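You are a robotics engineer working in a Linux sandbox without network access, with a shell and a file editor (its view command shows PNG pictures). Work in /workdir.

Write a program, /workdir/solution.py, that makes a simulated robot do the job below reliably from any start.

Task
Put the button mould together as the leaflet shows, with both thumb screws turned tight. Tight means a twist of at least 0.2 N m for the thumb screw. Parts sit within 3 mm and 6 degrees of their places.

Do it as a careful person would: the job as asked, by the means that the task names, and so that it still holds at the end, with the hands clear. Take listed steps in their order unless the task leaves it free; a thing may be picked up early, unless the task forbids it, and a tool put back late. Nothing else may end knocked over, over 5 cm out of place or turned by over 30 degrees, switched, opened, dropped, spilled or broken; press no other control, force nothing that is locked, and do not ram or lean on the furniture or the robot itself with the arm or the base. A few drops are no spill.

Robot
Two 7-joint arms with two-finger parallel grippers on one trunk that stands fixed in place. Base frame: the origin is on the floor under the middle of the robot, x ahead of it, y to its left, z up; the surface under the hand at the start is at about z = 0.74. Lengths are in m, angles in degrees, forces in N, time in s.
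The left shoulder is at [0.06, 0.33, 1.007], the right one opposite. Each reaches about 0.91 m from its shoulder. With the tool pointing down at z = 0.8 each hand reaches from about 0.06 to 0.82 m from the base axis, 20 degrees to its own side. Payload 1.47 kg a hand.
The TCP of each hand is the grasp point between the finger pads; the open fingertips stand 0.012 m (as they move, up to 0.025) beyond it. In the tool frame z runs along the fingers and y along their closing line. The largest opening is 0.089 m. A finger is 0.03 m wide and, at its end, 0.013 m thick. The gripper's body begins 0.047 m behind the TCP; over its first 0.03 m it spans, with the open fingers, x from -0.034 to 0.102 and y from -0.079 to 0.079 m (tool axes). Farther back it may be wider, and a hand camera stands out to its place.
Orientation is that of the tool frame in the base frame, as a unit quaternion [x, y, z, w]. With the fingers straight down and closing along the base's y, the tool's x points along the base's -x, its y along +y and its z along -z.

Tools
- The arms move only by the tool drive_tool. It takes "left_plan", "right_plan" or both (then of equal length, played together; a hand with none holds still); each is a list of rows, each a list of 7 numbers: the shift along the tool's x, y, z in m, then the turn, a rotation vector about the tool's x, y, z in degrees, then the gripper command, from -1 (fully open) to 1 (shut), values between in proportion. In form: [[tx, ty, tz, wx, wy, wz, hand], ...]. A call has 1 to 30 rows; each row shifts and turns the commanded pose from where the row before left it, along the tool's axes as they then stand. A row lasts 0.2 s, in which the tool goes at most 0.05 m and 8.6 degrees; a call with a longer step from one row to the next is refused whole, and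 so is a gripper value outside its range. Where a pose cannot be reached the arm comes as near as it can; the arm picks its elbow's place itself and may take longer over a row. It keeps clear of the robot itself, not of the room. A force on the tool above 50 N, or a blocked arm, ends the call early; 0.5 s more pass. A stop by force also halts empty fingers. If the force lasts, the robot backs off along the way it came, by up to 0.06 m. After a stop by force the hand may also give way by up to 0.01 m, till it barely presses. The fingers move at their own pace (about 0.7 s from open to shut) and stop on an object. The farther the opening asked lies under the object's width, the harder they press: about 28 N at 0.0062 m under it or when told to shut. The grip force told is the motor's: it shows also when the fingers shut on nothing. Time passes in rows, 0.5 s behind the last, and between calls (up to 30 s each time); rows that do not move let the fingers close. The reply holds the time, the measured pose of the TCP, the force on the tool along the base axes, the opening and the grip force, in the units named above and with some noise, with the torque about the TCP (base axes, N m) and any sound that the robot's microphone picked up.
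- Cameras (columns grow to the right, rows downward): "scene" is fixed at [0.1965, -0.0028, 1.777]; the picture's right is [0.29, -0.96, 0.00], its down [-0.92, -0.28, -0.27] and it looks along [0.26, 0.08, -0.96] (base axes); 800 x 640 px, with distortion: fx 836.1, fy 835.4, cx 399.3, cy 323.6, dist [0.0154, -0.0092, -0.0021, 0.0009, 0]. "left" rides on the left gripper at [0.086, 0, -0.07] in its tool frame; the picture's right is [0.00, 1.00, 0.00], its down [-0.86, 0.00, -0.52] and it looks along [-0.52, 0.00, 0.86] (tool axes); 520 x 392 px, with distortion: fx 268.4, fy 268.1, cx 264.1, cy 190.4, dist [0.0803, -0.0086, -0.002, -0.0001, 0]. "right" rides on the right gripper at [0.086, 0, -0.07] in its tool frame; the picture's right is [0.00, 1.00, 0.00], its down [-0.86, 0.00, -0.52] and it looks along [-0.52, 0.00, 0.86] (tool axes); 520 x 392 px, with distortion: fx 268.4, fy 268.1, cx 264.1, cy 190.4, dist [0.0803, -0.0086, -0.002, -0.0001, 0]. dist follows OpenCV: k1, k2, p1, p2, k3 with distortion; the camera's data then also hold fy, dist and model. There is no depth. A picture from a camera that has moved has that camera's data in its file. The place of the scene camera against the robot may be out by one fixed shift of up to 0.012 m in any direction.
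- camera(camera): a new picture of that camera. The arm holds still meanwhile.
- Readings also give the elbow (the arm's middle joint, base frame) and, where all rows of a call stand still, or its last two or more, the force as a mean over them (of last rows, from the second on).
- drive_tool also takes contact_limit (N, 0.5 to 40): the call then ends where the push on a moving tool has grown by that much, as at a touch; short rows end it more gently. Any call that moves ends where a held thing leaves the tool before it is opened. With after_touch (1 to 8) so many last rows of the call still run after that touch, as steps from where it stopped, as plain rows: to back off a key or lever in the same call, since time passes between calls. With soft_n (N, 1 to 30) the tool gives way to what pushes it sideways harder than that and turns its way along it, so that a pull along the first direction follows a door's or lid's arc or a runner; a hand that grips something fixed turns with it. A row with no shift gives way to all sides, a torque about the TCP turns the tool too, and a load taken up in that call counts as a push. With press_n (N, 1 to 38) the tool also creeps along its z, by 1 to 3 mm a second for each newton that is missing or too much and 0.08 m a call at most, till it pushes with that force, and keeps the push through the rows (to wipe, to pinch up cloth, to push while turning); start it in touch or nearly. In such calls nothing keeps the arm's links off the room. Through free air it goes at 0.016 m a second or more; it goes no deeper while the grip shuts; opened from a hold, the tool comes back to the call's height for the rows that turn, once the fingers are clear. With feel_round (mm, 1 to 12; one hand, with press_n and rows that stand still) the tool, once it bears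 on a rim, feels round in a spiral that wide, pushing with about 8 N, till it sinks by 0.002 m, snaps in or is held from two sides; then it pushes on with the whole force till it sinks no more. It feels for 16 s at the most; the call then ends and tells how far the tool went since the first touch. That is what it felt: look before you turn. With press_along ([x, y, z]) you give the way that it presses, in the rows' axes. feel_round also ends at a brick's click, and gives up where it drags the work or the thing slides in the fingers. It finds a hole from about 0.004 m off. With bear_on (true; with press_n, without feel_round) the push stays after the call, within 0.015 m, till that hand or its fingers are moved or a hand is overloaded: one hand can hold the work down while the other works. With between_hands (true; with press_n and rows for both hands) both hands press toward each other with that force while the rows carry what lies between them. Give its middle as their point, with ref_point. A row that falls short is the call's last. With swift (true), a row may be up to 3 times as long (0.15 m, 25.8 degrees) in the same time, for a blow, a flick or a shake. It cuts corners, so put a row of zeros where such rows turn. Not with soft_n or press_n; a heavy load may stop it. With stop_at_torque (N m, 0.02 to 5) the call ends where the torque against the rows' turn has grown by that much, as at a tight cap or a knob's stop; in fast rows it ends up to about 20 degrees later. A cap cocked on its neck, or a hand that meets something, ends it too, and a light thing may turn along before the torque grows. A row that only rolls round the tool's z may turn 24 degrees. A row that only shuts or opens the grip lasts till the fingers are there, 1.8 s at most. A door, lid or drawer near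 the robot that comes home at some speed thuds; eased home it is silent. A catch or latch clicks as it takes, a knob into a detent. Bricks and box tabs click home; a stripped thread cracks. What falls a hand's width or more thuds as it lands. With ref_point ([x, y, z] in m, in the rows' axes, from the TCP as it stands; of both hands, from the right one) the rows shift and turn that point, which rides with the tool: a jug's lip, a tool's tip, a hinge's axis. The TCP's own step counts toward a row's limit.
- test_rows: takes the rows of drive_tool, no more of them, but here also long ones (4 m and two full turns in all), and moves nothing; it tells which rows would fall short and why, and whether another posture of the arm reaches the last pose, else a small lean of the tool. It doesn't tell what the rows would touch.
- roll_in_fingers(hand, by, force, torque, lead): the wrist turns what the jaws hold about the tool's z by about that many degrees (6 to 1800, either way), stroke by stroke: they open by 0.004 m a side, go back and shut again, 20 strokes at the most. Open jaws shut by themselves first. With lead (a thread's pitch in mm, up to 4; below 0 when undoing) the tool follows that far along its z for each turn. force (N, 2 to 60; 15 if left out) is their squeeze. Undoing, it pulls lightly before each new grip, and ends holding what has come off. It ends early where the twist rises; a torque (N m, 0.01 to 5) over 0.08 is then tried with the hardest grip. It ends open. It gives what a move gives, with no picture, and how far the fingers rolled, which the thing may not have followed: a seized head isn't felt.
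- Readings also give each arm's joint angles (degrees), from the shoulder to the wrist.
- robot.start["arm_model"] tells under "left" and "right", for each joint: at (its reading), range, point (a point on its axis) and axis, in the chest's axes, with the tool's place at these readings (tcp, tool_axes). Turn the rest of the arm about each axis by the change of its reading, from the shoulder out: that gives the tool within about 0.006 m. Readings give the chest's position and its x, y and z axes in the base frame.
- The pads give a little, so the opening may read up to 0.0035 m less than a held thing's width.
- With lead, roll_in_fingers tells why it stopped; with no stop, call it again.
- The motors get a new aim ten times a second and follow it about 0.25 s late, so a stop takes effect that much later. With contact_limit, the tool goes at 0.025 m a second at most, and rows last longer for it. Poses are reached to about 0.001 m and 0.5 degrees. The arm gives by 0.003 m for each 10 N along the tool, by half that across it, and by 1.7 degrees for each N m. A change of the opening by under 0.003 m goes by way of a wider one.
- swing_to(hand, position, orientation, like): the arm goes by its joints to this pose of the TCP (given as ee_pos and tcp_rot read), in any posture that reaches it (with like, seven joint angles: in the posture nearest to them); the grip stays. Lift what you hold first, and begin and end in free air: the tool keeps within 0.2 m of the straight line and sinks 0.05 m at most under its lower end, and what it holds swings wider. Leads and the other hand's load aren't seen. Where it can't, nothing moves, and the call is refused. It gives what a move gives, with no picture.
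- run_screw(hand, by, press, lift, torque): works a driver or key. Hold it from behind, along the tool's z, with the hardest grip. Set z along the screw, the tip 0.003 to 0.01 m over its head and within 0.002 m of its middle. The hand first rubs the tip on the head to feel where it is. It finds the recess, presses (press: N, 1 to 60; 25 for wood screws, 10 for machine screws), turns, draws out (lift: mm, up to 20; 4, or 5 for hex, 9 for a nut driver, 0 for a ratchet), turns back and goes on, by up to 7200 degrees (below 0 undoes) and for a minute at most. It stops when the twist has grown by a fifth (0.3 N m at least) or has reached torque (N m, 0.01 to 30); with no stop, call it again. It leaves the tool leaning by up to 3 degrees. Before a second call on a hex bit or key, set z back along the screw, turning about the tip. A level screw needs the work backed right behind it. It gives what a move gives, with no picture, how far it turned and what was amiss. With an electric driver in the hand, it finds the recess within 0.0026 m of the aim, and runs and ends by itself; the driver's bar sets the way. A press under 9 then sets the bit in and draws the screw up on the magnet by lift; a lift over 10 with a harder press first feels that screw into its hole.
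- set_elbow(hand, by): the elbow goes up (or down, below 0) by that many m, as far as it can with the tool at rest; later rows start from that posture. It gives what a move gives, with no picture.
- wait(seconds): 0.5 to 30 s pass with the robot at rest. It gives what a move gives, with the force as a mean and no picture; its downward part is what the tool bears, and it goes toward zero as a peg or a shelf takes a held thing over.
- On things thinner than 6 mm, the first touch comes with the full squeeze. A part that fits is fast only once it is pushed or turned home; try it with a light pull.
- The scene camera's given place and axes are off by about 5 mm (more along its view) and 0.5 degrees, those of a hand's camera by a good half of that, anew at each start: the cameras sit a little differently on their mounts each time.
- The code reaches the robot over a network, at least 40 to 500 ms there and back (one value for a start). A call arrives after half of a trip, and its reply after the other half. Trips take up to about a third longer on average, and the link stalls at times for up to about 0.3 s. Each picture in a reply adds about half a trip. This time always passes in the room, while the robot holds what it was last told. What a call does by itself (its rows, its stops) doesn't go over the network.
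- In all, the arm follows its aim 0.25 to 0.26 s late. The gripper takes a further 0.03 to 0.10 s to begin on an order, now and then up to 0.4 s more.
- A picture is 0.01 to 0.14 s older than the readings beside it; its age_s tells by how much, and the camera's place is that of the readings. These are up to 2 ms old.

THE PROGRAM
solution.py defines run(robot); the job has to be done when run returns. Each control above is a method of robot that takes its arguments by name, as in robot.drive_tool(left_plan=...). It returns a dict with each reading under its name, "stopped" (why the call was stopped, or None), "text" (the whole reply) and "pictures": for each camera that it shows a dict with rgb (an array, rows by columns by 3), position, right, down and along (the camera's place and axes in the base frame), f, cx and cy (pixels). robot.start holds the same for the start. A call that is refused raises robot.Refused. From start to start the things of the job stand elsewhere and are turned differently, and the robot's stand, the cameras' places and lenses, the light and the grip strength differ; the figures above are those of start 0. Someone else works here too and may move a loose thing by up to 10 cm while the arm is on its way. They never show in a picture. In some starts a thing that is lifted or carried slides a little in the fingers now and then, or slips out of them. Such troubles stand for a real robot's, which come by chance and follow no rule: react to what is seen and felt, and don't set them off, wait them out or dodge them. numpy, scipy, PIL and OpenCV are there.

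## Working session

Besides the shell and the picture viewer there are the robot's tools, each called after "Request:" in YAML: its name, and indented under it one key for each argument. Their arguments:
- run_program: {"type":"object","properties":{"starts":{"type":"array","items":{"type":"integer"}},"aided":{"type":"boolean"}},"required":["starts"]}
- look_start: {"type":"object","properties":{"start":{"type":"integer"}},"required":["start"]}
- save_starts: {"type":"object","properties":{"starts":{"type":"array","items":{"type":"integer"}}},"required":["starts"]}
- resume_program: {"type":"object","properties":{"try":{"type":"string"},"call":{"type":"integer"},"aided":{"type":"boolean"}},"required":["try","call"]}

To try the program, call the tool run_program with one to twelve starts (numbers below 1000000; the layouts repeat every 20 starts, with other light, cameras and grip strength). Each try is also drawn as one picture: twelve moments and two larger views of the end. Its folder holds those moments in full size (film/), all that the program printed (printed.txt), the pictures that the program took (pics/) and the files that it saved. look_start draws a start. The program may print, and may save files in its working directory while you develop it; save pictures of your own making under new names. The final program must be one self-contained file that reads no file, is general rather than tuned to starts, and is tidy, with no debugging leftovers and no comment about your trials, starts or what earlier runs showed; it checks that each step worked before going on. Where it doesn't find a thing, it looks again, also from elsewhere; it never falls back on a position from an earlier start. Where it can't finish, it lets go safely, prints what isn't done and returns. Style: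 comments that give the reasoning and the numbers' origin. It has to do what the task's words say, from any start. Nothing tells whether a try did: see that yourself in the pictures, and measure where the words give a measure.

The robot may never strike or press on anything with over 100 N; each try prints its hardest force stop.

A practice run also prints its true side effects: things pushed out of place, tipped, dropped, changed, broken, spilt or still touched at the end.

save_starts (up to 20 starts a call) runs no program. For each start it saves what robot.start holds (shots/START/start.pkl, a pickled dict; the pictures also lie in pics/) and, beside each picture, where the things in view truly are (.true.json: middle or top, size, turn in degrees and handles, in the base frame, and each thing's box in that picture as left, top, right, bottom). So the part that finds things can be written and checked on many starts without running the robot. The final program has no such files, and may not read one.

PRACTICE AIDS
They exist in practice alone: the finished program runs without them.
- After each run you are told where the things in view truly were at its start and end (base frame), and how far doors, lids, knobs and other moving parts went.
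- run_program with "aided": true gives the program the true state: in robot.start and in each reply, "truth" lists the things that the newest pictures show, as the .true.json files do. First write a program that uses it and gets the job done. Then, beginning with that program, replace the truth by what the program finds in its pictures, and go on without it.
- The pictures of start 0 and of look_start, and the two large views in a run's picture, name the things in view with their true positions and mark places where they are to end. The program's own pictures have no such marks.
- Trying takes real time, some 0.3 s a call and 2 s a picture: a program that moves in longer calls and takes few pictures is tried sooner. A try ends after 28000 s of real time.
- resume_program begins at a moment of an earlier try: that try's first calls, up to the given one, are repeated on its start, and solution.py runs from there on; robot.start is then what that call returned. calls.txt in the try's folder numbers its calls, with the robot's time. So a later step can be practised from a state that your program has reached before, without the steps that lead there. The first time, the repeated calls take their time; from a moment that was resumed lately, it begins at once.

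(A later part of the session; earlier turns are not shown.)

```bash
cd /workdir; cat src/h_stray.py src/i_hands.py src/j_survey.py
```

```text
# ---------------------------------------------------------------- finding a stray
# A part that slips may end on top of a block or leaning on one, in any direction.

STRAY = .12                     # how far round a spot close views show the bench well


def clearance(room, kind, middles, axes, samples=12):
    """For each of many poses, how high a part's underside is over the bench and the blocks."""
    heights = np.linspace(.001, kind.length, samples)
    under = unit(axes * axes[:, 2:] - Z + 1e-9)
    points = (middles[:, None] + (heights - kind.length / 2)[:, None] * axes[:, None]
              + kind.radius(heights)[:, None] * under[:, None])
    return (points[..., 2] - room.floor_at(points)).min(1)


def settled(room, part):
    """The part in the lowest pose near by in which it rests on the bench or the blocks, if there is one.

    That tells its height and slope better than pictures taken from above.
    """
    axes = np.array([(part.pose @ turn(Y, pitch))[:3, 2] for pitch in np.arange(-20, 20.1, .25)])
    gaps = clearance(room, part.kind, np.tile(part.middle, (len(axes), 1)), axes, 80)
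    best = gaps.argmax()
    if abs(gaps[best]) > .004 or best in (0, len(axes) - 1):
        return part
    foot = part.middle - gaps[best] * Z - part.kind.length / 2 * axes[best]
    return replace(part, pose=along(foot, axes[best]))


def traces(room, view, kind):
    """An image of what hints at a part of this kind.

    For most kinds that is their colour. A pillar mirrors whatever is round it, but its flanks and
    its reflections all run along it: its image holds the direction of the edges, as complex numbers
    with the angle doubled.
    """
    if kind is not PILLAR:
        return gaussian_filter(view.cues[kind.cue] * view.clear, 1)
    (x0, y0), (x1, y1) = room.window
    mat = np.array([*product(np.linspace(x0 + .012, x1, 30), np.linspace(y0, y1, 30), [BENCH])])
    mat = view.shadow([mat[carry(inverse(view.place()), mat)[:, 2] > .03]])
    faces = view.shadow([carry(pose, np.array([*product((-1, 1), (-1, 1), [0])]) * (*block.half, 0))
                         for block, pose in room.blocks.items()])
    plain = binary_erosion(mat > view.shadow(room.shapes(parts=False))) | binary_erosion(faces)
    logs = np.log(view.rgb + 6)
    slopes = (cv2.Sobel(logs, -1, 1, 0) + 1j * cv2.Sobel(logs, -1, 0, 1)) / 8
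    edges = (slopes ** 2).mean(2) / ((abs(slopes) ** 2).mean(2) + .02 ** 2)     # smudges stay under 0.02
    return gaussian_filter(edges * binary_erosion(plain & view.clear, np.ones((5, 5))), 1.2)


def likeness(view, image, kind, middles, axes):
    """For each of many poses, how well a part there explains a view's traces."""
    shares = np.linspace(.04, .96, 10)
    radii = kind.radius(shares * kind.length)
    foot, top = (view.project(middles + k * kind.length * axes) @ (1, 1j) for k in (-.5, .5))
    normals = 1j * np.exp(1j * np.angle(top - foot))
    scale = view.lens["f"] / carry(inverse(view.place()), middles)[:, 2]
    image = np.pad(image, 1)            # pixels are complex numbers here; beyond the picture all is 0
    axis = foot[:, None] + shares * (top - foot)[:, None] + 1.5 + 1.5j

    def beside(offsets):
        pixels = axis + (normals * scale)[:, None] * offsets
        return image[pixels.imag.clip(0, len(image) - 1).astype(int),
                     pixels.real.clip(0, len(image[0]) - 1).astype(int)].mean(1)

    if kind is PILLAR:      # both flanks must show
        return np.sqrt(np.prod([(beside(side * radii) / normals ** 2).real.clip(0) for side in (-1, 1)], 0))
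    return np.mean([beside(.6 * side * radii) - beside(side * (radii + .003)) for side in (-1, 1)], 0)


def by_its_grooves(views, part):
    """A pillar turned and slid so that its two grooves lie on dark rings in the pictures, if they do."""
    heights, slides = np.arange(-.012, PILLAR.length + .012, .00025), np.arange(-.009, .009, .00025)
    found = []
    for pose in (part.pose, part.reversed):
        darkness = 0
        for view in views:
            toward = unit(carry(inverse(pose), view.place()[None, :3, 3]) * (1, 1, 0))
            facing = np.array([carry(turn(Z, angle), toward) for angle in range(-40, 41, 10)])
            pixels = view.project(carry(pose, PILLAR.width / 2 * facing + heights[:, None] * Z))
            lines = np.log(view.sample(view.rgb[..., 1], pixels) + 6)
            darkness += gaussian_filter1d(lines.mean(0), 3, order=2)
        both = np.min([np.interp(groove + slides, heights, darkness) for groove in GROOVES], 0)
        found.append((both.max(), pose @ shift(slides[both.argmax()] * Z)))
    depth, pose = max(found, key=lambda pair: pair[0])
    note("grooves", [round(1000 * float(f[0]), 1) for f in found])  # DEV
    return Part(PILLAR, pose) if depth > .004 else None     # grooves give 0.005 to 0.045


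def upright_poses(room, kind, spot, scores):
    """Middles and axes of a part standing on the bench or a block, at every mm round a spot."""
    ticks = np.arange(-STRAY, STRAY, .001)
    middles = np.append(spot, 0) + np.stack(np.meshgrid(ticks, ticks, [0]), -1).reshape(-1, 3)
    middles[:, 2] = room.floor_at(middles) + kind.length / 2
    axes = np.tile(Z, (len(middles), 1))
    return middles, axes, scores(middles, axes)


def tilted_poses(room, kind, spot, scores):
    """Poses drawn at random and let down on what is under them; the best are improved step by step."""
    # A pose is found from about 4 mm and 6 degrees off, so this many draws hit each a few times.
    count, dice = 200000, np.random.default_rng(0)
    middles = np.append(spot, BENCH) + dice.uniform(-STRAY, STRAY, (count, 3)) * (1, 1, 0)
    axes = dice.normal(size=(count, 3))
    axes[:, 2] *= dice.choice((0, .7, 3), count, p=(.35, .55, .1))      # lying, leaning, steep
    axes = unit(axes)
    middles[:, 2] -= clearance(room, kind, middles, axes)
    best = np.argsort(-scores(middles, axes))[:400]
    middles, axes = middles[best], axes[best]
    for spread in (.004, .003, .003, .002, .002, .001, .001, .0005):
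        slide, swivel = dice.normal(0, spread, (2, 30, *middles.shape)) * (np.arange(30) > 0)[:, None, None]
        middles, axes = (middles + slide).reshape(-1, 3), unit(axes + 20 * swivel).reshape(-1, 3)
        afloat = (abs(clearance(room, kind, middles, axes)) - .001).clip(0, .02)
        worth = (scores(middles, axes) - 10 * afloat).reshape(30, -1)
        best = worth.argmax(0) * len(best) + np.arange(len(best))
        middles, axes, worth = middles[best], axes[best], worth.max(0)
    return middles, axes, worth


def by_its_edges(room, views, guess, upright):
    """A guess made exact; or None, if it is a pillar that shows no grooves."""
    kind = guess.kind
    if upright:         # a spring is as long as it is wide, so only its edges tell if it has fallen over
        floor = shift((guess.pose[2, 3] - BENCH) * Z)
        fallen = [Part(kind, floor @ lying_pose(kind, guess.pose @ turn(Z, yaw)))
                  for yaw in range(0, 180, 30) if kind is SPRING]
        return max((measure(room, views, part, .004) for part in (guess, *fallen)),
                   key=lambda part: part.score)
    if kind is PILLAR:
        part = by_its_grooves(views, settled(room, guess))
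        return part and measure(room, views, settled(room, part), .002)
    fits = [fit(views, kind, pose, np.eye(6), .004, BENCH)
            for pose in (guess.pose, guess.reversed)[:1 if guess.stands else 2]]
    free = Part(kind, *max(fits, key=lambda found: found[1]))
    part = measure(room, views, settled(room, free), .002)
    return part if part.score > free.score - .1 else free       # it may lean on a block's side


def strays(room, views, kind, spot):
    """The parts of a kind that close views show round a spot, in whatever pose."""
    known = [carry(part.pose, skin(part.kind)) for part in room.loose + room.fitted]
    known += [carry(pose, EYE) for block, pose in room.blocks.items() if block is PLATE]
    images = [traces(room, view.past(known), kind) for view in views]

    def scores(middles, axes):
        return np.mean([likeness(view, image, kind, middles, axes) for view, image in zip(views, images)], 0)

    for poses in (upright_poses, tilted_poses):
        middles, axes, worth = poses(room, kind, spot, scores)
        for _ in range(5):
            best = worth.argmax()
            # A coloured part's likeness is 0.65 or more, and that of the base's brass nipples under 0.5.
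            if worth[best] < (.2 if kind is PILLAR else .55):
                break
            axis = axes[best] * (1 if axes[best, 2] > 0 else -1)
            guess = Part(kind, along(middles[best] - kind.length / 2 * axis, axis))
            note("stray", kind.name, poses.__name__, round(float(worth[best]), 2), np.round(guess.middle * 1000).tolist(), round(lean_of(guess.pose)))  # DEV
            part = by_its_edges(room, [view.past(known, guess.middle) for view in views], guess,
                                poses is upright_poses)
            note("  ->", part and (round(float(part.score), 2), round(lean_of(part.pose))))  # DEV
            # A lying pillar's edges are faint, but its grooves have vouched for it.
            if part and part.score > (.35 if kind is PILLAR and not part.stands else .6):
                # A spring's colour says nothing about the way it lies.
                yield replace(part, score=part.score + worth[best] * (kind is not SPRING))
            worth[(np.linalg.norm(middles - middles[best], axis=1) < .012) & (abs(axes @ axis) > .95)] = -9


def overlap(a, b):
    along_a, along_b = (np.linspace(part.at(.004), part.at(part.kind.length - .004), 12) for part in (a, b))
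    return np.linalg.norm(along_a[:, None] - along_b, axis=2).min() < .008


def find_parts(room, views, window, close=False):
    """Replaces what is known of the loose parts in a window by what the views show.

    True parts show 0.7 or more of their edges and chance fits up to 0.5. A pillar may show only 0.5,
    and its empty hole up to 0.45; such weak finds count only if nothing better turns up.
    """
    def inside(part):
        return (window[0] < part.middle[:2]).all() and (part.middle[:2] < window[1]).all()

    def admit(parts):
        for part in sorted(parts, key=lambda part: -part.score):
            known = room.loose + room.fitted
            if room.missing(part.kind) and not any(overlap(part, other) for other in known):
                room.loose.append(part)

    before, room.loose = room.loose, [part for part in room.loose if not inside(part)]
    for kind in KINDS:
        # A part is sought in its home, then standing, then lying. A spring looks much the same either
        # way, so both are weighed at once. A slim part often leans, which only `strays` allows for.
        ways = {SPRING: [(True, False)], SCREW: [(False,)]}.get(kind, [(), (True,), (False,)])
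        weak = []
        for stances in ways[:1] if close and kind in (PIN, PILLAR) else ways:
            if room.missing(kind):
                parts = [] if stances else homes(room, kind)
                for standing in stances:
                    parts += guesses(room, views, kind, standing, window)
                    # Beside the dark base, a screw's colour alone misleads from near by.
                    parts += [part for part in before if close and part.kind is kind is SCREW]
                parts = [measure(room, above, part, .004) for part in parts
                         if inside(part) and (above := steepest(views, part.middle))]
                note(kind.name, stances, [(np.round(p.middle[:2] * 1000).tolist(), round(float(p.score), 2)) for p in parts])  # DEV
                admit(part for part in parts if part.score > (.6 if stances or close else .42))
                if kind is PILLAR and stances != (True,):
                    weak += [part for part in parts if part.score > .47]
        if close and room.missing(kind):
            admit(strays(room, views, kind, np.mean(window, 0)))
        admit(weak)


# ---------------------------------------------------------------- moving about

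class Hands:
    """Both arms, moved only along ways that the room allows."""

    def __init__(self, robot):
        self.robot = robot
        readings = dict(robot.start)
        self.left, self.right = self.arms = [Arm(robot, readings, side) for side in ("left", "right")]
        self.room = Room(self.arms)

    def other(self, arm):
        return self.right if arm is self.left else self.left

    def by_nearness(self, point):
        return sorted(self.arms, key=lambda arm: apart(arm.points[0], point))

    def busy_first(self):
        return sorted(self.arms, key=lambda arm: -abs(arm.joints - arm.resting).max())

    def look(self, arm):
        return View(arm, self.robot.camera(camera=arm.side)["pictures"][arm.side], self.other(arm))

    def swing(self, arm, joints, goal, halvings=3):
        """One swing. The robot may refuse a long one that it takes in pieces."""
        try:
            stopped = arm.swing(joints, goal)
        except self.robot.Refused as refusal:
            if not halvings:
                raise Trouble(f"the {arm.side} arm refused a swing: {refusal}") from None
            half = (arm.joints + joints) / 2
            self.swing(arm, half, arm.forward(half[None])[0][0], halvings - 1)
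            return self.swing(arm, joints, goal, halvings - 1)
        if stopped:
            raise Trouble(f"a swing of the {arm.side} arm was stopped: {stopped}")

    def travel(self, arm, joints, goal):
        """Swings to a posture; tells whether there was a free way."""
        route = self.room.route(arm, joints)
        if route is not None:
            for via in route[:-1]:
                self.swing(arm, via, arm.forward(via[None])[0][0])
            self.swing(arm, joints, goal)
        return route is not None

    def go(self, reach):
        """Goes to the top of a reach. One hand works at a time, while the other rests."""
        self.rest(self.other(reach.arm))
        reach.arm.tried.append(reach.joints)
        if not self.travel(reach.arm, reach.joints, reach.high):
            raise Trouble(f"the {reach.arm.side} arm has no free way")

    def go_to_any(self, arm, poses):
        """Goes to the handiest of these poses; tells whether there was one."""
        poses, outline = np.array(poses), corners_of(hand_boxes(arm.opening, arm.opening))
        found = self.room.stances(arm, poses, poses, outline, arm.joints)[:4]
        if found:
            self.rest(self.other(arm))
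        return any(self.travel(arm, joints, poses[k]) for _, k, joints in found)

    def rest(self, arm):
        if abs(arm.joints - arm.resting).max() > .02:
            if not self.travel(arm, arm.resting, arm.forward(arm.resting[None])[0][0]):
                raise Trouble(f"the {arm.side} arm has no free way back")
            arm.resting = arm.joints

    def make_room(self):
        """Draws both hands back to their own sides, above all that may stand on the bench."""
        height = BENCH + LEAFLET_HEIGHT + .06
        for arm in self.arms:
            if arm.pose[2, 3] < height - .03:
                arm.rise(height - .02 - arm.pose[2, 3])
                arm.resting = arm.joints
        for arm, spot in ((self.right, (.33, -.42, height)), (self.left, (.3, .3, height))):
            if not self.go_to_any(arm, [shift(spot) @ turn(Z, 180) @ DOWN]):
                raise Trouble(f"the {arm.side} arm cannot be drawn back")
            arm.resting = arm.joints

    def look_down(self, arm, x, y, height):
        """A picture from straight above a point, or None if the hand cannot get there."""
        for yaws in ((180,), (150, 210), (120, 240, 90, 270, 0)):
            cameras = [shift((x, y, BENCH + height)) @ turn(Z, yaw) @ DOWN @ turn(Z, 90) for yaw in yaws]
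            if self.go_to_any(arm, np.array(cameras) @ inverse(arm.camera)):
                return self.look(arm)
        return None


# ---------------------------------------------------------------- taking stock

class Survey(Hands):
    """Fills the room with what the hand cameras show."""

    HEIGHT = .43                # of the camera over the bench: the fingers then clear the leaflet
    taken_at = ()               # where the hand has last reached for a part in this step, if it has

    def views_from(self, spots):
        """Pictures from high above these spots, each by the hand on its side."""
        views = []
        for arm in self.busy_first():
            own = [spot for spot in spots if self.by_nearness(spot)[0] is arm]
            while own:
                own.sort(key=lambda spot: -apart(spot, arm.pose[:3, 3]))
                views.append(self.look_down(arm, *own.pop(), self.HEIGHT))
        return [view for view in views if view]

    def views_round(self, arm, point, height=.15, yaws=(90, 180, 270)):
        """Close pictures of a point from as many of three sides as the hand can get to."""
        views, above = [], shift((*point[:2], BENCH + height))
        for yaw in yaws:
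            poses = [above @ turn(Z, yaw + more) @ DOWN for more in (0, 20, -20, 40, -40)]
            if any(self.go_to_any(arm, [pose]) for pose in poses):
                views.append(self.look(arm))
        return views

    def close_views(self, point):
        """Close pictures of a point from at least two sides, if either hand can take them."""
        for height, arm in product((.16, .22, .33), self.by_nearness(point)):
            if arm.aim < WIDEST:
                arm.fingers(WIDEST)
            if len(views := self.views_round(arm, point, height)) > 1:
                return views
        return []

    def look_closely(self, spot):
        """Takes stock round a spot from near by."""
        if views := self.close_views(spot):
            find_parts(self.room, views, (spot[:2] - .06, spot[:2] + .06), close=True)

    def explore(self):
        """Finds the bench's limits and the base, and calibrates both cameras on it."""
        room, views = self.room, []
        self.make_room()
        for spots in (product((.38, .64), (.2, -.2)), product((.3, .5, .7), (.3, .03, -.25))):
            views += self.views_from([*spots])
            if find_limits(room, views):
                find_block(room, views, BASE)
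                if BASE in room.blocks:
                    break
        else:
            raise Trouble("the bench with the mould's base was not found")
        close = [view for arm in self.busy_first()
                 for view in self.calibrate(arm, [view for view in views if view.arm is arm])]
        room.blocks[BASE], score = fit(close, BASE, room.blocks[BASE], SLIDE_AND_TURN, .002)
        note("base", room.blocks[BASE][:3, 3] * 1000, score)  # DEV
        if score < .7:
            raise Trouble("the two cameras do not agree on the base's place")

    def calibrate(self, arm, far):
        """Looks at the base from three sides, which tells the camera's error from the base's place."""
        rough, close = self.room.blocks[BASE], []
        for height, yaws in ((.15, (90, 180, 270)), (.19, (225, 135, 45))):
            close += self.views_round(arm, rough[:3, 3], height, yaws)
            arm.mount = np.zeros(6)
            base, score = fit(close + far, BASE, rough, SLIDE_AND_TURN, .008, calibrate=True)
            note("calibrated", arm.side, len(close), score, arm.mount * 1000)  # DEV
            if score > .8 and len(close) > 2:
                self.room.blocks[BASE] = base
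                return close
        raise Trouble(f"the {arm.side} camera could not be calibrated on the base")

    def take_stock(self):
        """Finds all loose things afresh, from more places while any is missing."""
        room, views = self.room, []
        y = room.blocks[BASE][1, 3]
        for behind, beside in (((.08, .33), (.34, .09, -.22)), ((.05, .2, .45), (.38, .21, -.06, -.36))):
            views += self.views_from([(room.front + a, y + b) for a, b in product(behind, beside)])
            for block in (RACK, STAND) if room.plate_is_on else (PLATE, RACK, STAND):
                find_block(room, views, block)
            if PLATE in room.blocks and not len(room.rest):
                room.rest = carry(room.blocks[PLATE], REST)
            find_parts(room, views, room.window)
            # Which way a fallen part lies shows only from near by. Most fall where they were taken.
            spots = [part.middle for part in room.loose if not part.stands and part.kind is not SCREW]
            room.loose = [part for part in room.loose if part.stands or part.kind is SCREW]
            for spot in [spot for spot in self.taken_at if all(apart(spot, s) > .03 for s in spots)] + spots:
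                self.look_closely(spot)
            note("stock", {b.name: np.round(p[:2, 3] * 1000).tolist() for b, p in room.blocks.items()}, [room.missing(k) for k in KINDS])  # DEV
            if PLATE in room.blocks and not any(map(room.missing, KINDS)):
                return
```

```bash
cd /workdir; cat src/k_job.py
```

```text
# ---------------------------------------------------------------- carrying

class Carrier(Survey):
    """Takes things up and leaves them, by sight and by touch."""

    failures = 0                # how often the present step has failed

    def plan(self, thing, sources, targets, holds, cloud):
        """The two ends of a carry: for the nearer hand if it can; every third attempt prefers the other."""
        for arm in self.by_nearness(sources[0, :3, 3])[::-1 if self.failures % 3 == 2 else 1]:
            if found := plan_carry(self.room, thing, sources, targets, holds, cloud, arm):
                note("plan", thing.name, arm.side, [(round(180 - lean_of(r.low)), round(float(r.cost), 1), round(r.opening * 1000)) for r in found])  # DEV
                return found
        return None

    def plan_part(self, part, targets, cloud, tilts=SLANTS):
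        sources, holds = ((spun(part.pose), standing_holds(part.kind)) if part.stands
                          else (part.pose[None], lying_holds(part.kind, tilts)))
        return self.plan(part.kind, sources, targets, [*holds], cloud)

    def check(self, arm, thing, pose, doubt):
        """A thing's pose as the hand now sees it. It may have been moved since it was found."""
        view = self.look(arm)
        if thing is PLATE:
            seen, score = fit([view], PLATE, pose, SLIDE_AND_TURN, doubt)
        else:
            part = measure(self.room, [view], Part(thing, pose), doubt)
            seen, score = part.pose, part.score
        note("check", thing.name, pose[:3, 3] * 1000, (seen - pose)[:3, 3] * 1000, round(score, 2))  # DEV
        # A lying pillar mirrors what it lies on, and may show little more than a third of its edges.
        if score > (.45 if lean_of(pose) < 25 else .3) and apart(seen[:3, 3], pose[:3, 3]) < 2.5 * doubt:
            return seen
        if self.room.hides(carry(pose, skin(thing)), view.place()[:3, 3]):      # the fingers will tell
            note("hidden", thing.name)  # DEV
            return pose
        raise Trouble(f"the {thing.name} is not seen where it was")

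    def approach(self, thing, reach, fixed=False):
        """Brings the open fingers round a thing, looking twice on the way. Gives its pose.

        A `fixed` thing's place is known better than a picture tells it.
        """
        arm, pose = reach.arm, reach.thing
        arm.fingers(reach.opening)
        self.go(reach)
        top = carry(pose, skin(thing))[:, 2].max()
        tips = carry(reach.low, corners_of(hand_boxes(reach.opening, reach.opening)))[:, 2].min()
        over = shift((top + .008 - tips) * Z)
        pose = pose if fixed else self.check(arm, thing, pose, .004)
        arm.line(over @ pose @ reach.hold)
        pose = pose if fixed else self.check(arm, thing, pose, .003)
        if apart((pose @ reach.hold)[:3, 3], arm.pose[:3, 3]) > .002:
            arm.line(over @ pose @ reach.hold)
        if arm.line(pose @ reach.hold, .01, contact_limit=8) and (arm.pose - pose @ reach.hold)[2, 3] > .003:
            raise Trouble(f"the fingers met something on their way round the {thing.name}")
        return pose

    def feel_grip(self, arm, thing):
        if not arm.holds(thing):
            raise Trouble(f"the fingers, {arm.opening * 1000:.0f} mm apart, do not hold the {thing.name}")

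    def lower(self, thing, reach, goal, depth):
        """Lowers a held thing until it is down, with the tool at the goal. Tells whether it got there.

        On the way it has to enter a hole of that depth, or go over a pillar of that height; where
        it lands on the rim, it feels for the way in. It may have slid down the fingers by as much
        as they hold of it, 38 mm at most, and is then down before the tool is.
        """
        arm = reach.arm
        self.go(reach)
        for radius in (3, 6):
            arm.line(shift((depth + .04) * Z) @ goal)
            self.feel_grip(arm, thing)
            self.look(arm)  # DEV
            arm.line(shift(-.002 * Z) @ goal, .01, contact_limit=5)
            touch = arm.pose[2, 3] - goal[2, 3]
            note("left over", (arm.pose - goal)[:3, 3] * 1000)  # DEV
            if depth and touch > .004 and arm.holds(thing):
                # 3 N: a harder push turns a slim part in the fingers.
                down = (-arm.pose[2, :3]).tolist()
                arm.drive([np.zeros(6)] * 2, press_n=3, feel_round=radius, press_along=down)
                note("left over", (arm.pose - goal)[:3, 3] * 1000)  # DEV
            self.feel_grip(arm, thing)
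            # The shallowest hole is 20 mm deep, and on its rim a part stops 18 mm short.
            short = min(touch, arm.pose[2, 3] - goal[2, 3])
            if not depth or short < .016 or touch - short > .015:
                return True
        # A pillar that has slid far stops as if on the rim; but there it would have found the hole.
        return thing is PILLAR and short < thing.length - thing.tips

    def release(self, reach):
        """Opens no wider than the neighbours allow, and draws the fingers off slowly."""
        arm = reach.arm
        arm.fingers(reach.opening)
        arm.load = NOTHING
        arm.rise(.02, .007)
        view = self.look(arm)
        arm.rise(reach.high[2, 3] - arm.pose[2, 3])
        return view

    def move(self, thing, take, leave, depth=0.):
        """Carries a thing from one reach to the other. Gives a close picture of where it was left."""
        arm, self.taken_at = take.arm, () if thing is PLATE else (take.low[:3, 3],)
        pose = self.approach(thing, take)
        arm.fingers(0)
        self.feel_grip(arm, thing)
        # The fingers centre the thing between them; the rest of the hand's error stays in the hold.
        origin = arm.pose
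        error = inverse(pose @ take.hold) @ origin
        hold = take.hold @ shift(error[:3, 3] * (1, 0, 1)) @ turn(Y, np.degrees(error[0, 2]))
        note("hold", thing.name, np.round(hold, 5).tolist())  # DEV
        self.look(arm)  # DEV
        arm.load = carry(inverse(hold), skin(thing)[::20])
        sunk = 0. if thing is PLATE else max(0., round(self.room.floor_at(pose[:3, 3]) - pose[2, 3], 3))
        arm.rise(sunk + .01, .01)
        inject(self, thing, take, leave, depth)  # DEV
        arm.rise(take.high[2, 3] - arm.pose[2, 3])
        self.look(arm)  # DEV
        if self.lower(thing, leave, leave.thing @ hold, depth):
            return self.release(leave)
        # It does not sit in the fingers as thought. Put back as it was taken, it can be taken anew.
        short = arm.pose[2, 3] - (leave.thing @ hold)[2, 3]
        arm.rise(leave.high[2, 3] - arm.pose[2, 3], .02)
        self.lower(thing, take, origin, sunk)
        self.release(take)
        raise Trouble(f"the {thing.name} stopped {short * 1000:.0f} mm short of its seat")

    def push_out(self, part):
        """Pushes a part toward the open with the shut fingers. Tells whether there was a way."""
        for arm in self.by_nearness(part.middle):
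            if found := plan_push(self.room, part, arm):
                break
        else:
            return False
        reach, stroke = found
        note("push", part.kind.name, part.middle * 1000, stroke * 1000, round(180 - lean_of(reach.low)), stroke)  # DEV
        self.taken_at = (part.middle + stroke,)
        arm.fingers(0)
        self.go(reach)
        arm.line(shift(.05 * Z) @ reach.low)
        if not arm.line(reach.low, .01, contact_limit=4):       # no part weighs that much
            arm.line(shift(stroke) @ reach.low, .01, contact_limit=4)
        arm.line(shift(.02 * Z - .003 * unit(stroke)) @ arm.pose, .01)
        return True

    def let_go(self):
        """Sets down whatever is still held, and brings the hands up empty and open."""
        for arm in self.busy_first():
            if len(arm.load) and arm.opening > .004:
                arm.rise(BENCH + .02 - arm.pose[2, 3], .02, contact_limit=4)
            arm.load = NOTHING
            if arm.pose[2, 3] < SAFE + .03:
                arm.fingers(max(arm.opening + .008, arm.aim) if arm.aim == 0 else arm.aim)
                arm.rise(SAFE + .04 - arm.pose[2, 3], .015)
            arm.fingers(WIDEST)


# ---------------------------------------------------------------- the job

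TOLERANCE, TILT_TOLERANCE = .003, 6     # from the task
TIGHT, TWIST = .2, .35                  # N m: what the task calls tight, and what is asked for


def depth_of(thing):
    """How far over its seat a thing is when it first meets the mould."""
    pillars = PILLAR.length + PILLAR.seat
    return {SPRING: pillars, PLATE: pillars - SPRING.length, SCREW: PLATE_SEAT}.get(thing, .02)


class Job(Carrier):
    """The leaflet's steps."""

    def seen_at(self, views, thing, seat):
        """Where in or on its seat these views show a thing, if they do."""
        if not views:
            raise Trouble("neither hand gets near enough for a close look at the mould")
        freedoms = np.eye(6) if thing is PLATE else np.eye(6)[:3] if len(views) > 1 else np.eye(6)[2:3]
        floor = self.room.floor_at(seat[:3, 3]) + .001
        pose, score = max((fit(views, thing, shift(share * depth_of(thing) * Z) @ seat, freedoms, .004, floor)
                           for share in (0, .33, .67, 1)), key=lambda found: found[1])
        note("seat", thing.name, len(views), (pose - seat)[:3, 3] * 1000, round(lean_of(pose), 1), round(score, 2))  # DEV
        # The cores hide much of the plate.
        return pose if score > (.4 if thing is PLATE else .55) else None

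    def is_home(self, pose, seat):
        return (pose is not None and np.linalg.norm((pose - seat)[:3, 3]) < TOLERANCE
                and lean_of(pose) < TILT_TOLERANCE)

    def inspect(self, thing, seat, view=None):
        """Tells whether a thing sits in its seat, and notes it if it is there but not home."""
        pose = self.seen_at([view], thing, seat) if view else None
        if not self.is_home(pose, seat):
            pose = self.seen_at(self.close_views(seat[:3, 3]), thing, seat)
        home = self.is_home(pose, seat)
        if pose is not None and thing is PLATE:
            self.room.blocks[PLATE], self.room.plate_is_on = seat if home else pose, home
        elif pose is not None:
            (self.room.fitted if home else self.room.loose).append(Part(thing, seat if home else pose))
        return home

    def plan_fit(self, part, seat, cloud):
        """A carry to the seat. A slanting grip may have to let go early, with the part well guided."""
        for early in (0,) if part.stands or part.kind is SCREW else (0, .4 * depth_of(part.kind)):
            if found := self.plan_part(part, spun(shift(early * Z) @ seat), cloud):
                return found
        return None

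    def move_aside(self, part, seat, later):
        """Puts a part where one grip will suit both it and its seat, with `later` standing about."""
        kind, cloud = part.kind, self.room.cloud(part)
        # A lying part is stood up if it can stand, and else laid down with its top to the robot.
        ways = [] if kind is SCREW and not part.stands else [(kind, ())]
        if not part.stands:
            ways += [(grip, (180, 135, 225, 90, 270)) for grip in kind.grips()]
        spots = self.room.free_spots(np.vstack([cloud, later]))
        for grip, yaws in ways:
            taken, tilts = Part(grip, part.pose), CROSSWISE if yaws else SLANTS
            if not self.plan_part(taken, spun(part.pose) if part.stands else part.pose[None], cloud, tilts):
                continue
            for spot, yaw in product(spots, yaws or [0]):
                moved = Part(kind, lying_pose(kind, shift(spot) @ turn(Z, yaw)) if yaws else shift(spot))
                found = self.plan_part(taken, moved.pose[None] if yaws else spun(moved.pose), cloud, tilts)
                if found and self.plan_fit(moved, seat, later):
                    view = self.move(grip, *found)
                    part.pose = measure(self.room, [view], moved, .006).pose
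                    return True
        return False

    def clear_the_way(self):
        """Moves aside a screw that the finished mould would shut in."""
        room = self.room
        seat = room.blocks[BASE] @ shift((*SCREW_HOLES[0], THREAD_ENTRY))
        for screw in [part for part in room.loose if part.kind is SCREW]:
            later = room.cloud(screw, finished=True)
            found = self.plan_fit(screw, seat, later)
            if not found or found[0].crowding > 1.5:    # that is, 3 mm of room or less
                self.move_aside(screw, seat, later)

    def unblock(self, part):
        """Moves aside a loose part that stands within a finger's width of this one, if it can."""
        room, points = self.room, cKDTree(carry(part.pose, skin(part.kind)))
        return any(self.move_aside(other, room.seat(other.kind, SEATS[other.kind][0]), room.cloud(other))
                   for other in room.loose if other.kind is not part.kind
                   and points.query(carry(other.pose, skin(other.kind)))[0].min() < 2 * PAD)

    def fit_part(self, kind, hole):
        room = self.room
        # A screw is first stood in its hole; it reaches its seat by turning.
        seat = room.blocks[BASE] @ shift((*hole, THREAD_ENTRY if kind is SCREW else kind.seat))
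        if room.missing(kind) and self.inspect(kind, seat):     # it may have dropped into place
            return
        for pose in list(room.blocks.values()):                 # or onto a block
            if room.missing(kind):
                self.look_closely(pose[:3, 3])
        parts = sorted((part for part in room.loose if part.kind is kind),
                       key=lambda part: (part.stands, apart(part.middle, seat[:3, 3])))
        # If the direct way has failed three times, the part is first moved into the open.
        for aside, part in product((self.failures == 3, self.failures != 3), parts):
            if not aside or self.move_aside(part, seat, room.cloud(part)):
                if found := self.plan_fit(part, seat, room.cloud(part)):
                    break
        else:
            if not parts:
                raise Trouble(f"no {kind.name} was found")
            if self.failures and any(map(self.unblock, parts)):
                raise Trouble(f"another part had to be moved out of the {kind.name}'s way")
            if self.failures and any(map(self.push_out, parts)):
                raise Trouble(f"the {kind.name} had to be pushed into the open")
            self.taken_at = (parts[0].middle,)      # so that it gets a closer look
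            raise Trouble(f"no {kind.name} is within reach")
        take, leave = found
        view = self.move(kind, take, leave, depth_of(kind) - (leave.thing - seat)[2, 3])
        room.loose.remove(part)
        if not self.inspect(kind, seat, view):
            raise Trouble(f"the {kind.name} is not seen in its seat")

    def fit_plate(self):
        room = self.room
        seat = room.blocks[BASE] @ shift(PLATE_SEAT * Z)
        if PLATE not in room.blocks and self.inspect(PLATE, seat):
            return
        if PLATE not in room.blocks:
            raise Trouble("the stripper plate was not found")
        # The fingertips take the eye 10 mm over the face.
        holds = [(0, shift((.01 + tip_of(PLATE.width)) * Z) @ turn(Z, yaw) @ DOWN) for yaw in (0, 180)]
        found = self.plan(PLATE, room.blocks[PLATE][None], seat[None], holds, room.cloud(PLATE))
        if not found:
            raise Trouble("the stripper plate is not within reach")
        view = self.move(PLATE, *found, depth_of(PLATE))
        del room.blocks[PLATE]
        if not self.inspect(PLATE, seat, view):
            raise Trouble("the stripper plate is not seen in its seat")

    def tighten(self, hole):
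        """Turns a screw until the wrist feels the twist asked for."""
        room, seat = self.room, self.room.seat(SCREW, hole)
        screw = min(room.fitted, key=lambda part: apart(part.middle, seat[:3, 3]))
        _, hold = next(standing_holds(SCREW))
        for arm in self.busy_first():
            if reach := best_reach(room, arm, SCREW, spun(screw.pose), hold, room.cloud(screw), arm.joints,
                                   (.007,), .06):
                break
        else:
            raise Trouble("a thumb screw is not within reach")
        self.approach(SCREW, reach, fixed=True)
        for _ in range(4):      # a call turns about 1000 degrees, and its 8 mm of thread take 2300
            reply = arm.call("roll_in_fingers", hand=arm.side, by=1440, lead=1000 * PITCH, torque=TWIST)
            turns = reply.get("fingers rolled", 0) / 360
            screw.pose[2, 3] = max(seat[2, 3], screw.pose[2, 3] - PITCH * turns)
            if stopped := reply["stopped"]:
                break
        self.release(reach)
        slipped = re.search(r"(\d+\.\d+) N m", stopped or "")
        if not ("rose to the torque" in (stopped or "") or slipped and float(slipped[1]) > 1.25 * TIGHT):
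            raise Trouble(f"a thumb screw does not come tight: {stopped or 'it turns on and on'}")
        screw.pose = seat

    def look_over(self):
        """Checks from three sides that the plate and both screws are down in their places."""
        room = self.room
        views = self.close_views(room.blocks[BASE][:3, 3])
        screws = [(SCREW, room.seat(SCREW, hole)) for hole in SCREW_HOLES]
        for thing, seat in ((PLATE, room.blocks[PLATE]), *screws):
            if not self.is_home(self.seen_at(views, thing, seat), seat):
                raise Trouble(f"the {thing.name} is not seen down in its place")

    def steps(self):
        """What is to be done, in order: (name, method, arguments)."""
        yield "finding the base", self.explore, ()
        yield "freeing the screws", self.clear_the_way, ()
        for kind in KINDS:
            if kind is SCREW:
                yield "fitting the stripper plate", self.fit_plate, ()
            # The far seats come first, while no part stands in front of them.
            for number, hole in enumerate(SEATS[kind][::-1], 1):
                yield f"fitting {kind.name} {number}", self.fit_part, (kind, hole)
        # The second screw presses the plate down further, so the first is then tried again.
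        second, first = SCREW_HOLES
        yield "tightening screw 1", self.tighten, (first,)
        yield "tightening screw 2", self.tighten, (second,)
        yield "trying screw 1 again", self.tighten, (first,)
        yield "the final check", self.look_over, ()

    def assemble(self):
        """Works through the steps, trying each up to seven times. Gives those that are not done."""
        todo, stale = [*self.steps()], False
        while todo and self.failures < 7:
            name, step, arguments = todo[0]
            try:
                if self.failures:
                    self.let_go()
                if stale and step != self.explore:
                    self.take_stock()
                step(*arguments)
                todo, self.failures, stale = todo[1:], 0, step == self.explore
                self.left.tried, self.right.tried, self.taken_at = [], [], ()
            except (Trouble, self.robot.Refused) as trouble:
                print(f"While {name}: {trouble}.")
                note("TROUBLE", trouble)  # DEV
                self.failures, stale = self.failures + 1, True
        return [name for name, _, _ in todo]


def run(robot):
    job = Job(robot)
    undone = job.assemble()
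    try:
        job.let_go()
        for arm in job.busy_first():
            job.rest(arm)
    except (Trouble, robot.Refused) as trouble:
        print(f"While drawing the hands back: {trouble}.")
    if undone:
        print(f"Not done: {', '.join(undone)}.")
    else:
        print("The mould is assembled and both screws are tight.")
```

```bash
cd /workdir; cat tmp/ed.py; cat tmp/probe_push.py; cat tmp/t64.py; cat tmp/t65.py; cat tmp/inject3.py; cat dev_world.py; ls runs
```

```text
def edit(p,*pairs):
    p='/workdir/'+p; s=open(p).read()
    for a,b in pairs:
        assert s.count(a)==1,(p,a,s.count(a)); s=s.replace(a,b)
    open(p,'w').write(s)

def _truth(job, kind, point):
    for arm in job.arms: job.rest(arm)
    T = job.robot.camera(camera='scene')['truth']
    o = min((o for o in T if kind.name.split()[-1] in o['name']), key=lambda o: apart(o['centre'], point))
    return np.array(o['centre']), o['tilt'], o['yaw']

def probe(self):
    room = self.room; base = room.blocks[BASE]
    def attempt(kind, places):
        for (x, y, yaw), part in product(places, [p for p in room.loose if p.kind is kind and apart(p.middle, base[:3, 3]) > .14 or p.kind is kind is PIN]):
            at = base @ shift((x, y, 0)); cloud = room.cloud(part)
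            if cKDTree(cloud[:, :2]).query(at[:2, 3])[0] < .005: continue
            if kind is SCREW:
                found = self.plan_part(part, (shift(.04 * Z) @ lying_pose(kind, at @ turn(Z, yaw)))[None], cloud, CROSSWISE)
            else:
                axis = (turn(Z, yaw) @ turn(Y, 0 if kind is SPRING else 60))[:3, 2]
                found = self.plan_part(part, spun(along(at[:3, 3] + .015 * Z - axis * (1, 1, 0) * .03, axis)), cloud)
            if found: break
        else: return print('cannot drop', kind.name)
        self.move(kind, *found); self.let_go(); self.taken_at = (at[:3, 3],)
        self.take_stock()
        for _ in range(2):
            part = min((p for p in room.loose if p.kind is kind), key=lambda p: apart(p.middle, at[:3, 3]), default=None)
            before = _truth(self, kind, at[:3, 3] if part is None else part.middle)
            print(kind.name, 'at', np.round((before[0] - base[:3, 3]) * 1000), before[1:], 'seen off by', part and np.round((part.middle - before[0]) * 1000))
            if part is None or not self.push_out(part): return print('  no push')
            self.let_go(); after = _truth(self, kind, self.taken_at[0])
            print('  stroke', np.round((self.taken_at[0] - part.middle) * 1000), 'went', np.round((after[0] - before[0]) * 1000), after[1:])
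            at = shift(after[0]); self.take_stock(); break
    for kind, places in ((SCREW, [(0, -.118, 0), (0, -.118, 180), (0, .118, 0), (0, .118, 180)]), (PIN, [(-.072, 0, 90), (-.072, 0, -90), (.1, 0, 90)]),
                         (SCREW, [(-.08, 0, 90), (-.08, 0, -90), (.103, 0, 90), (.103, 0, -90)]), (SPRING, [(.076, .03, 0), (.076, -.03, 0), (-.076, .03, 0)])):
        try: attempt(kind, places)
        except Trouble as trouble: print('trouble', trouble); self.let_go(); self.take_stock()

def steps(self):
    yield "finding the base", self.explore, ()
    yield "probe", self.probe, ()
Job.probe, Job.steps = probe, steps
import sys; sys.path.insert(0,'/workdir')
from dev_world import *
import built as B
c=np.array([.532,-.123,.75]); run='025_start215'
room,V=world(run,lambda n,arm:100<n<135)
close=[v for v in V[12:] if np.linalg.norm(v.tool[:3,3]-c-(0,0,.15))<.05][:3]; far=[v for v in V[12:] if v.tool[2,3]>1.][:6]
print([v.n for v in close],[v.n for v in far])
ims=[]
win=(c[:2]-.08,c[:2]+.08)
for views in (close,far):
    ch=Chart(views,'black',.014,win,.002,room.shapes())
    im=cv2.resize((np.dstack([ch.values]*3)*255).astype(np.uint8)[::-1,::-1],(320,320),interpolation=cv2.INTER_NEAREST); ims.append(im)
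    G=guesses(room,views,SCREW,False,win)
    for g in G[:4]:
        print(np.round(g.middle*1000),round(np.degrees(np.arctan2(g.pose[1,2],g.pose[0,2]))),[(np.round(p.middle[:2]*1000).tolist(),round(np.degrees(np.arctan2(p.pose[1,2],p.pose[0,2]))),round(float(p.score),2)) for p in (measure(room,steepest(views,g.middle),g,d) for d in (.004,.008))])
ims.append(ims[0]*0)
ims+=[crop(v,c,[(carry(room.blocks[BASE],skin(BASE)[::3]),(0,255,255))],r=80,k=2) for v in close]
for v in close:
    w=B.copy(v); w.rgb=np.dstack([v.cues['black']*255]*3); ims.append(crop(w,c,r=80,k=2))
sheet(ims,'tmp/m.png',3)
B.NOTES=True; print([(np.round(p.middle*1000),round(p.score,2)) for p in strays(room,close,SCREW,c[:2])])
import sys; sys.path.insert(0,'/workdir')
from dev_world import *
import built as B
out=[]
for run,c,lo,hi in (('025_start215',(.532,-.123,.75),100,135),('024_start213',(.44,-.126,.75),900,930),('024_start215',(.631,-.083,.75),600,620)):
    c=np.array(c); room,V=world(run,lambda n,arm:lo<n<hi)
    close=[v for v in V[12:] if np.linalg.norm(v.tool[:3,3]-c-(0,0,.15))<.06][:3]; far=sorted([v for v in V[12:] if v.tool[2,3]>1.],key=lambda v:apart(v.place()[:3,3],c))[:1]
    for v in close+far:
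        red,green,blue=np.moveaxis(np.log(cv2.GaussianBlur(v.rgb,(0,0),.7)+6),-1,0); warm=red-green; cool=blue-green
        mat=(v.clear>0)&(warm<=np.percentile(warm[v.clear>0],15)); bright=green-np.median(green[mat])
        print(run,v.n,'mat warm %.2f cool %.2f green %.0f'%(np.median(warm[mat]),np.median(cool[mat]),np.exp(np.median(green[mat]))-6))
        out.append((v.project(c[None])[0],warm,cool,bright,v.rgb,np.median(warm[mat]),v.cues['black']))
    del room,V
pickle.dump(out,open('tmp/black.pkl','wb'))
rows=[]
for px,warm,cool,bright,rgb,w0,old in out:
    x,y=px.round().astype(int); cut=lambda im:cv2.resize(cv2.copyMakeBorder(im.astype(np.float32),60,60,60,60,0)[y:y+120,x:x+120],(150,150))
    g=lambda im:np.dstack([cut(im)*255]*3)
    rows.append(np.vstack([cut(rgb)[...,::-1]*1.5,g(old),g(ramp(warm,-.8,.2)),g(ramp(bright,-2,.5))]))
cv2.imwrite('tmp/m.png',np.hstack(rows).clip(0,255).astype(np.uint8))

# ---- drop tests: any kind, anywhere on the way
import random
COUNT = {}
def inject(job, thing, take, leave, depth):
    global RNG, DROPS
    if not COUNT:
        RNG = random.Random(str(job.robot.start['left_ee_pos']) + str(job.robot.start['right_force']))
        pool = [(n, k) for n, c in (('core', 4), ('pin', 1), ('pillar', 4), ('spring', 4), ('screw', 2), ('plate', 1)) for k in range(1, c + 1)]
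        pool += [('pin', 1), ('screw', 1), ('screw', 2)]
        DROPS = {d: round(RNG.uniform(-.25, 1), 2) for d in RNG.sample(pool, 3)}
        print('drops', DROPS)
    name = thing.name.split()[-1]; COUNT[name] = COUNT.get(name, 0) + 1
    if (name, COUNT[name]) not in DROPS: return
    arm = take.arm; up = take.high[2, 3] - arm.pose[2, 3]; R = arm.pose[:3, :3]; f = DROPS[name, COUNT[name]]
    g = 1 - 2 * (arm.opening + .012) / WIDEST
    if f < 0:
        k = 2 + int(-f * 12); steps = [up / 4 * Z] * 4
    else:
        arm.rise(up)
        joints = arm.joints + f * (leave.joints - arm.joints)
        job.rest(job.other(arm))
        before = arm.joints + max(0, f - .15) * (leave.joints - arm.joints)
        if not job.travel(arm, before, arm.forward(before[None])[0][0]): print('no way for the test'); return
        way = (leave.high - take.high)[:3, 3] * (1, 1, 0); step = unit(way) * min(.025, np.linalg.norm(way) * .08)
        R = arm.pose[:3, :3]; steps = [step] * 3; k = 2
    rows = [[*map(float, s @ R), 0, 0, 0, 1. if i < k - 1 else g] for i, s in enumerate(steps)]
    arm.call('drive_tool', **{arm.side + '_plan': rows}); arm.fingers(0)
    note('INJECTED', name, f)
    job.look(arm)
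    raise Trouble(f'test drop of the {name}')
from dev_log import *
from built import *
from dev_truth import truth_of
import os, json
os.chdir('/workdir')
np.set_printoptions(precision=2,suppress=True,linewidth=200)
def P(p): return f"({p[0,3]*1000:.1f},{p[1,3]*1000:.1f},{np.degrees(np.arctan2(p[1,0],p[0,0])):.1f})"
def world(run,want=None):
    """calibrated views and the room's blocks of a logged run (first 12 pictures)"""
    arms,V=logviews(run,want); room=Room(list(arms.values())); f=f'tmp/world_{run}.pkl'
    if os.path.exists(f):
        d=pickle.load(open(f,'rb'))
        for h,a in arms.items(): a.mount=d['mount'][h]
        room.front,room.wall,room.neighbour,room.leaflet=d['lim']; room.blocks={b:d['blocks'][b.name] for b in (BASE,PLATE,RACK,STAND) if b.name in d['blocks']}
        return room,V
    find_limits(room,V[:6]); find_block(room,V[:6],BASE)
    for a in arms.values(): fit([v for v in V[:12] if v.arm is a],BASE,room.blocks[BASE],SLIDE_AND_TURN,.008,calibrate=True)
    room.blocks[BASE],_=fit(V[6:12],BASE,room.blocks[BASE],SLIDE_AND_TURN,.002)
    for b in (PLATE,RACK,STAND): find_block(room,V[:6],b)
    pickle.dump(dict(mount={h:a.mount for h,a in arms.items()},lim=(room.front,room.wall,room.neighbour,room.leaflet),blocks={b.name:p for b,p in room.blocks.items()}),open(f,'wb'))
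    return room,V
NAMES={'copper core':CORE,'die spring':SPRING,'guide pillar':PILLAR,'brass locating pin':PIN,'thumb screw':SCREW}
def truth(start):
    T=truth_of(start%20+20)
    for o in truth_of(start%20):
        if not any(o['name']==p['name'] and np.allclose(o['centre'],p['centre'],atol=6e-3) for p in T): T.append(o)
    return T
RUNS=[f'012_start{s}' for s in (23,24,25,26,29,30,34,35)]
import re,glob
def calibrated(run):
    """views of a full run with the mounts from its trace"""
    arms,V=logviews(run)
    for m in re.finditer(r'NOTE calibrated (\w+) \d+ \S+ \[(.*?)\]',open(f'runs/{run}/trace.txt').read()): arms[m[1]].mount=np.array(m[2].split(),float)/1000
    return arms,V
def crop(v,centre,marks=(),r=45,k=4):
    c=v.project(centre[None])[0].round().astype(int); im=cv2.copyMakeBorder(bgr(v),99,99,99,99,0)
    im=cv2.resize(im[c[1]-r+99:c[1]+r+99,c[0]-r+99:c[0]+r+99],None,fx=k,fy=k,interpolation=cv2.INTER_CUBIC)
    for pts,col in marks:
        for p in (v.project(pts)-c+r+.5)*k: cv2.circle(im,tuple(p.round().astype(int)),1,col,-1)
    return im
def sheet(ims,name,cols=4):
    ims=list(ims)
    while len(ims)%cols: ims.append(0*ims[0])
    cv2.imwrite(name,np.vstack([np.hstack(ims[i:i+cols]) for i in range(0,len(ims),cols)]))
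def stock_room(run,upto=None):
    """room and first-pass views of a full run"""
    arms,V=calibrated(run); room=Room(list(arms.values())); T=open(f'runs/{run}/trace.txt').read()
    last=int(re.findall(r'#(\d+) camera',T.split('NOTE stock')[0])[-1]); V=[v for v in V if v.n<=last]
    find_limits(room,V[:4]); find_block(room,V[:4],BASE); room.blocks[BASE],_=fit(V[4:10],BASE,room.blocks[BASE],SLIDE_AND_TURN,.008)
    return room,V[10:]
002_start0
003_start0
004_start0
005_start0
006_start0
007_start0
008_start0
009_start0
011_start1
011_start11
011_start17
011_start2
012_start23
012_start24
012_start25
012_start26
012_start29
012_start30
012_start34
012_start35
013_start0
013_start1
013_start10
013_start11
013_start13
013_start17
013_start2
013_start3
013_start4
013_start5
013_start7
013_start8
014_start1
014_start11
014_start12
014_start14
014_start15
014_start16
014_start17
014_start18
014_start19
014_start22
014_start6
014_start9
015_start40
015_start41
015_start43
015_start44
015_start45
015_start47
015_start48
015_start50
015_start53
015_start57
015_start58
015_start59
016_start0
016_start10
016_start13
016_start15
016_start16
016_start18
016_start2
016_start3
016_start4
016_start5
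016_start7
016_start8
017_start1
017_start11
017_start12
017_start14
017_start17
017_start19
017_start6
017_start9
018_start22
018_start23
018_start24
018_start25
018_start26
018_start29
018_start30
018_start34
018_start35
018_start40
018_start41
018_start47
019_start100
019_start101
019_start102
019_start103
019_start104
019_start105
019_start106
019_start107
019_start108
019_start109
020_start110
020_start111
020_start112
020_start113
020_start114
020_start115
020_start116
020_start117
020_start118
020_start119
021_start106
021_start117
022_start200
022_start201
022_start202
022_start203
022_start204
022_start205
022_start206
022_start207
022_start208
022_start209
023_start200
023_start201
024_start201
024_start210
024_start211
024_start212
024_start213
024_start214
024_start215
024_start217
025_start200
025_start213
025_start215
```

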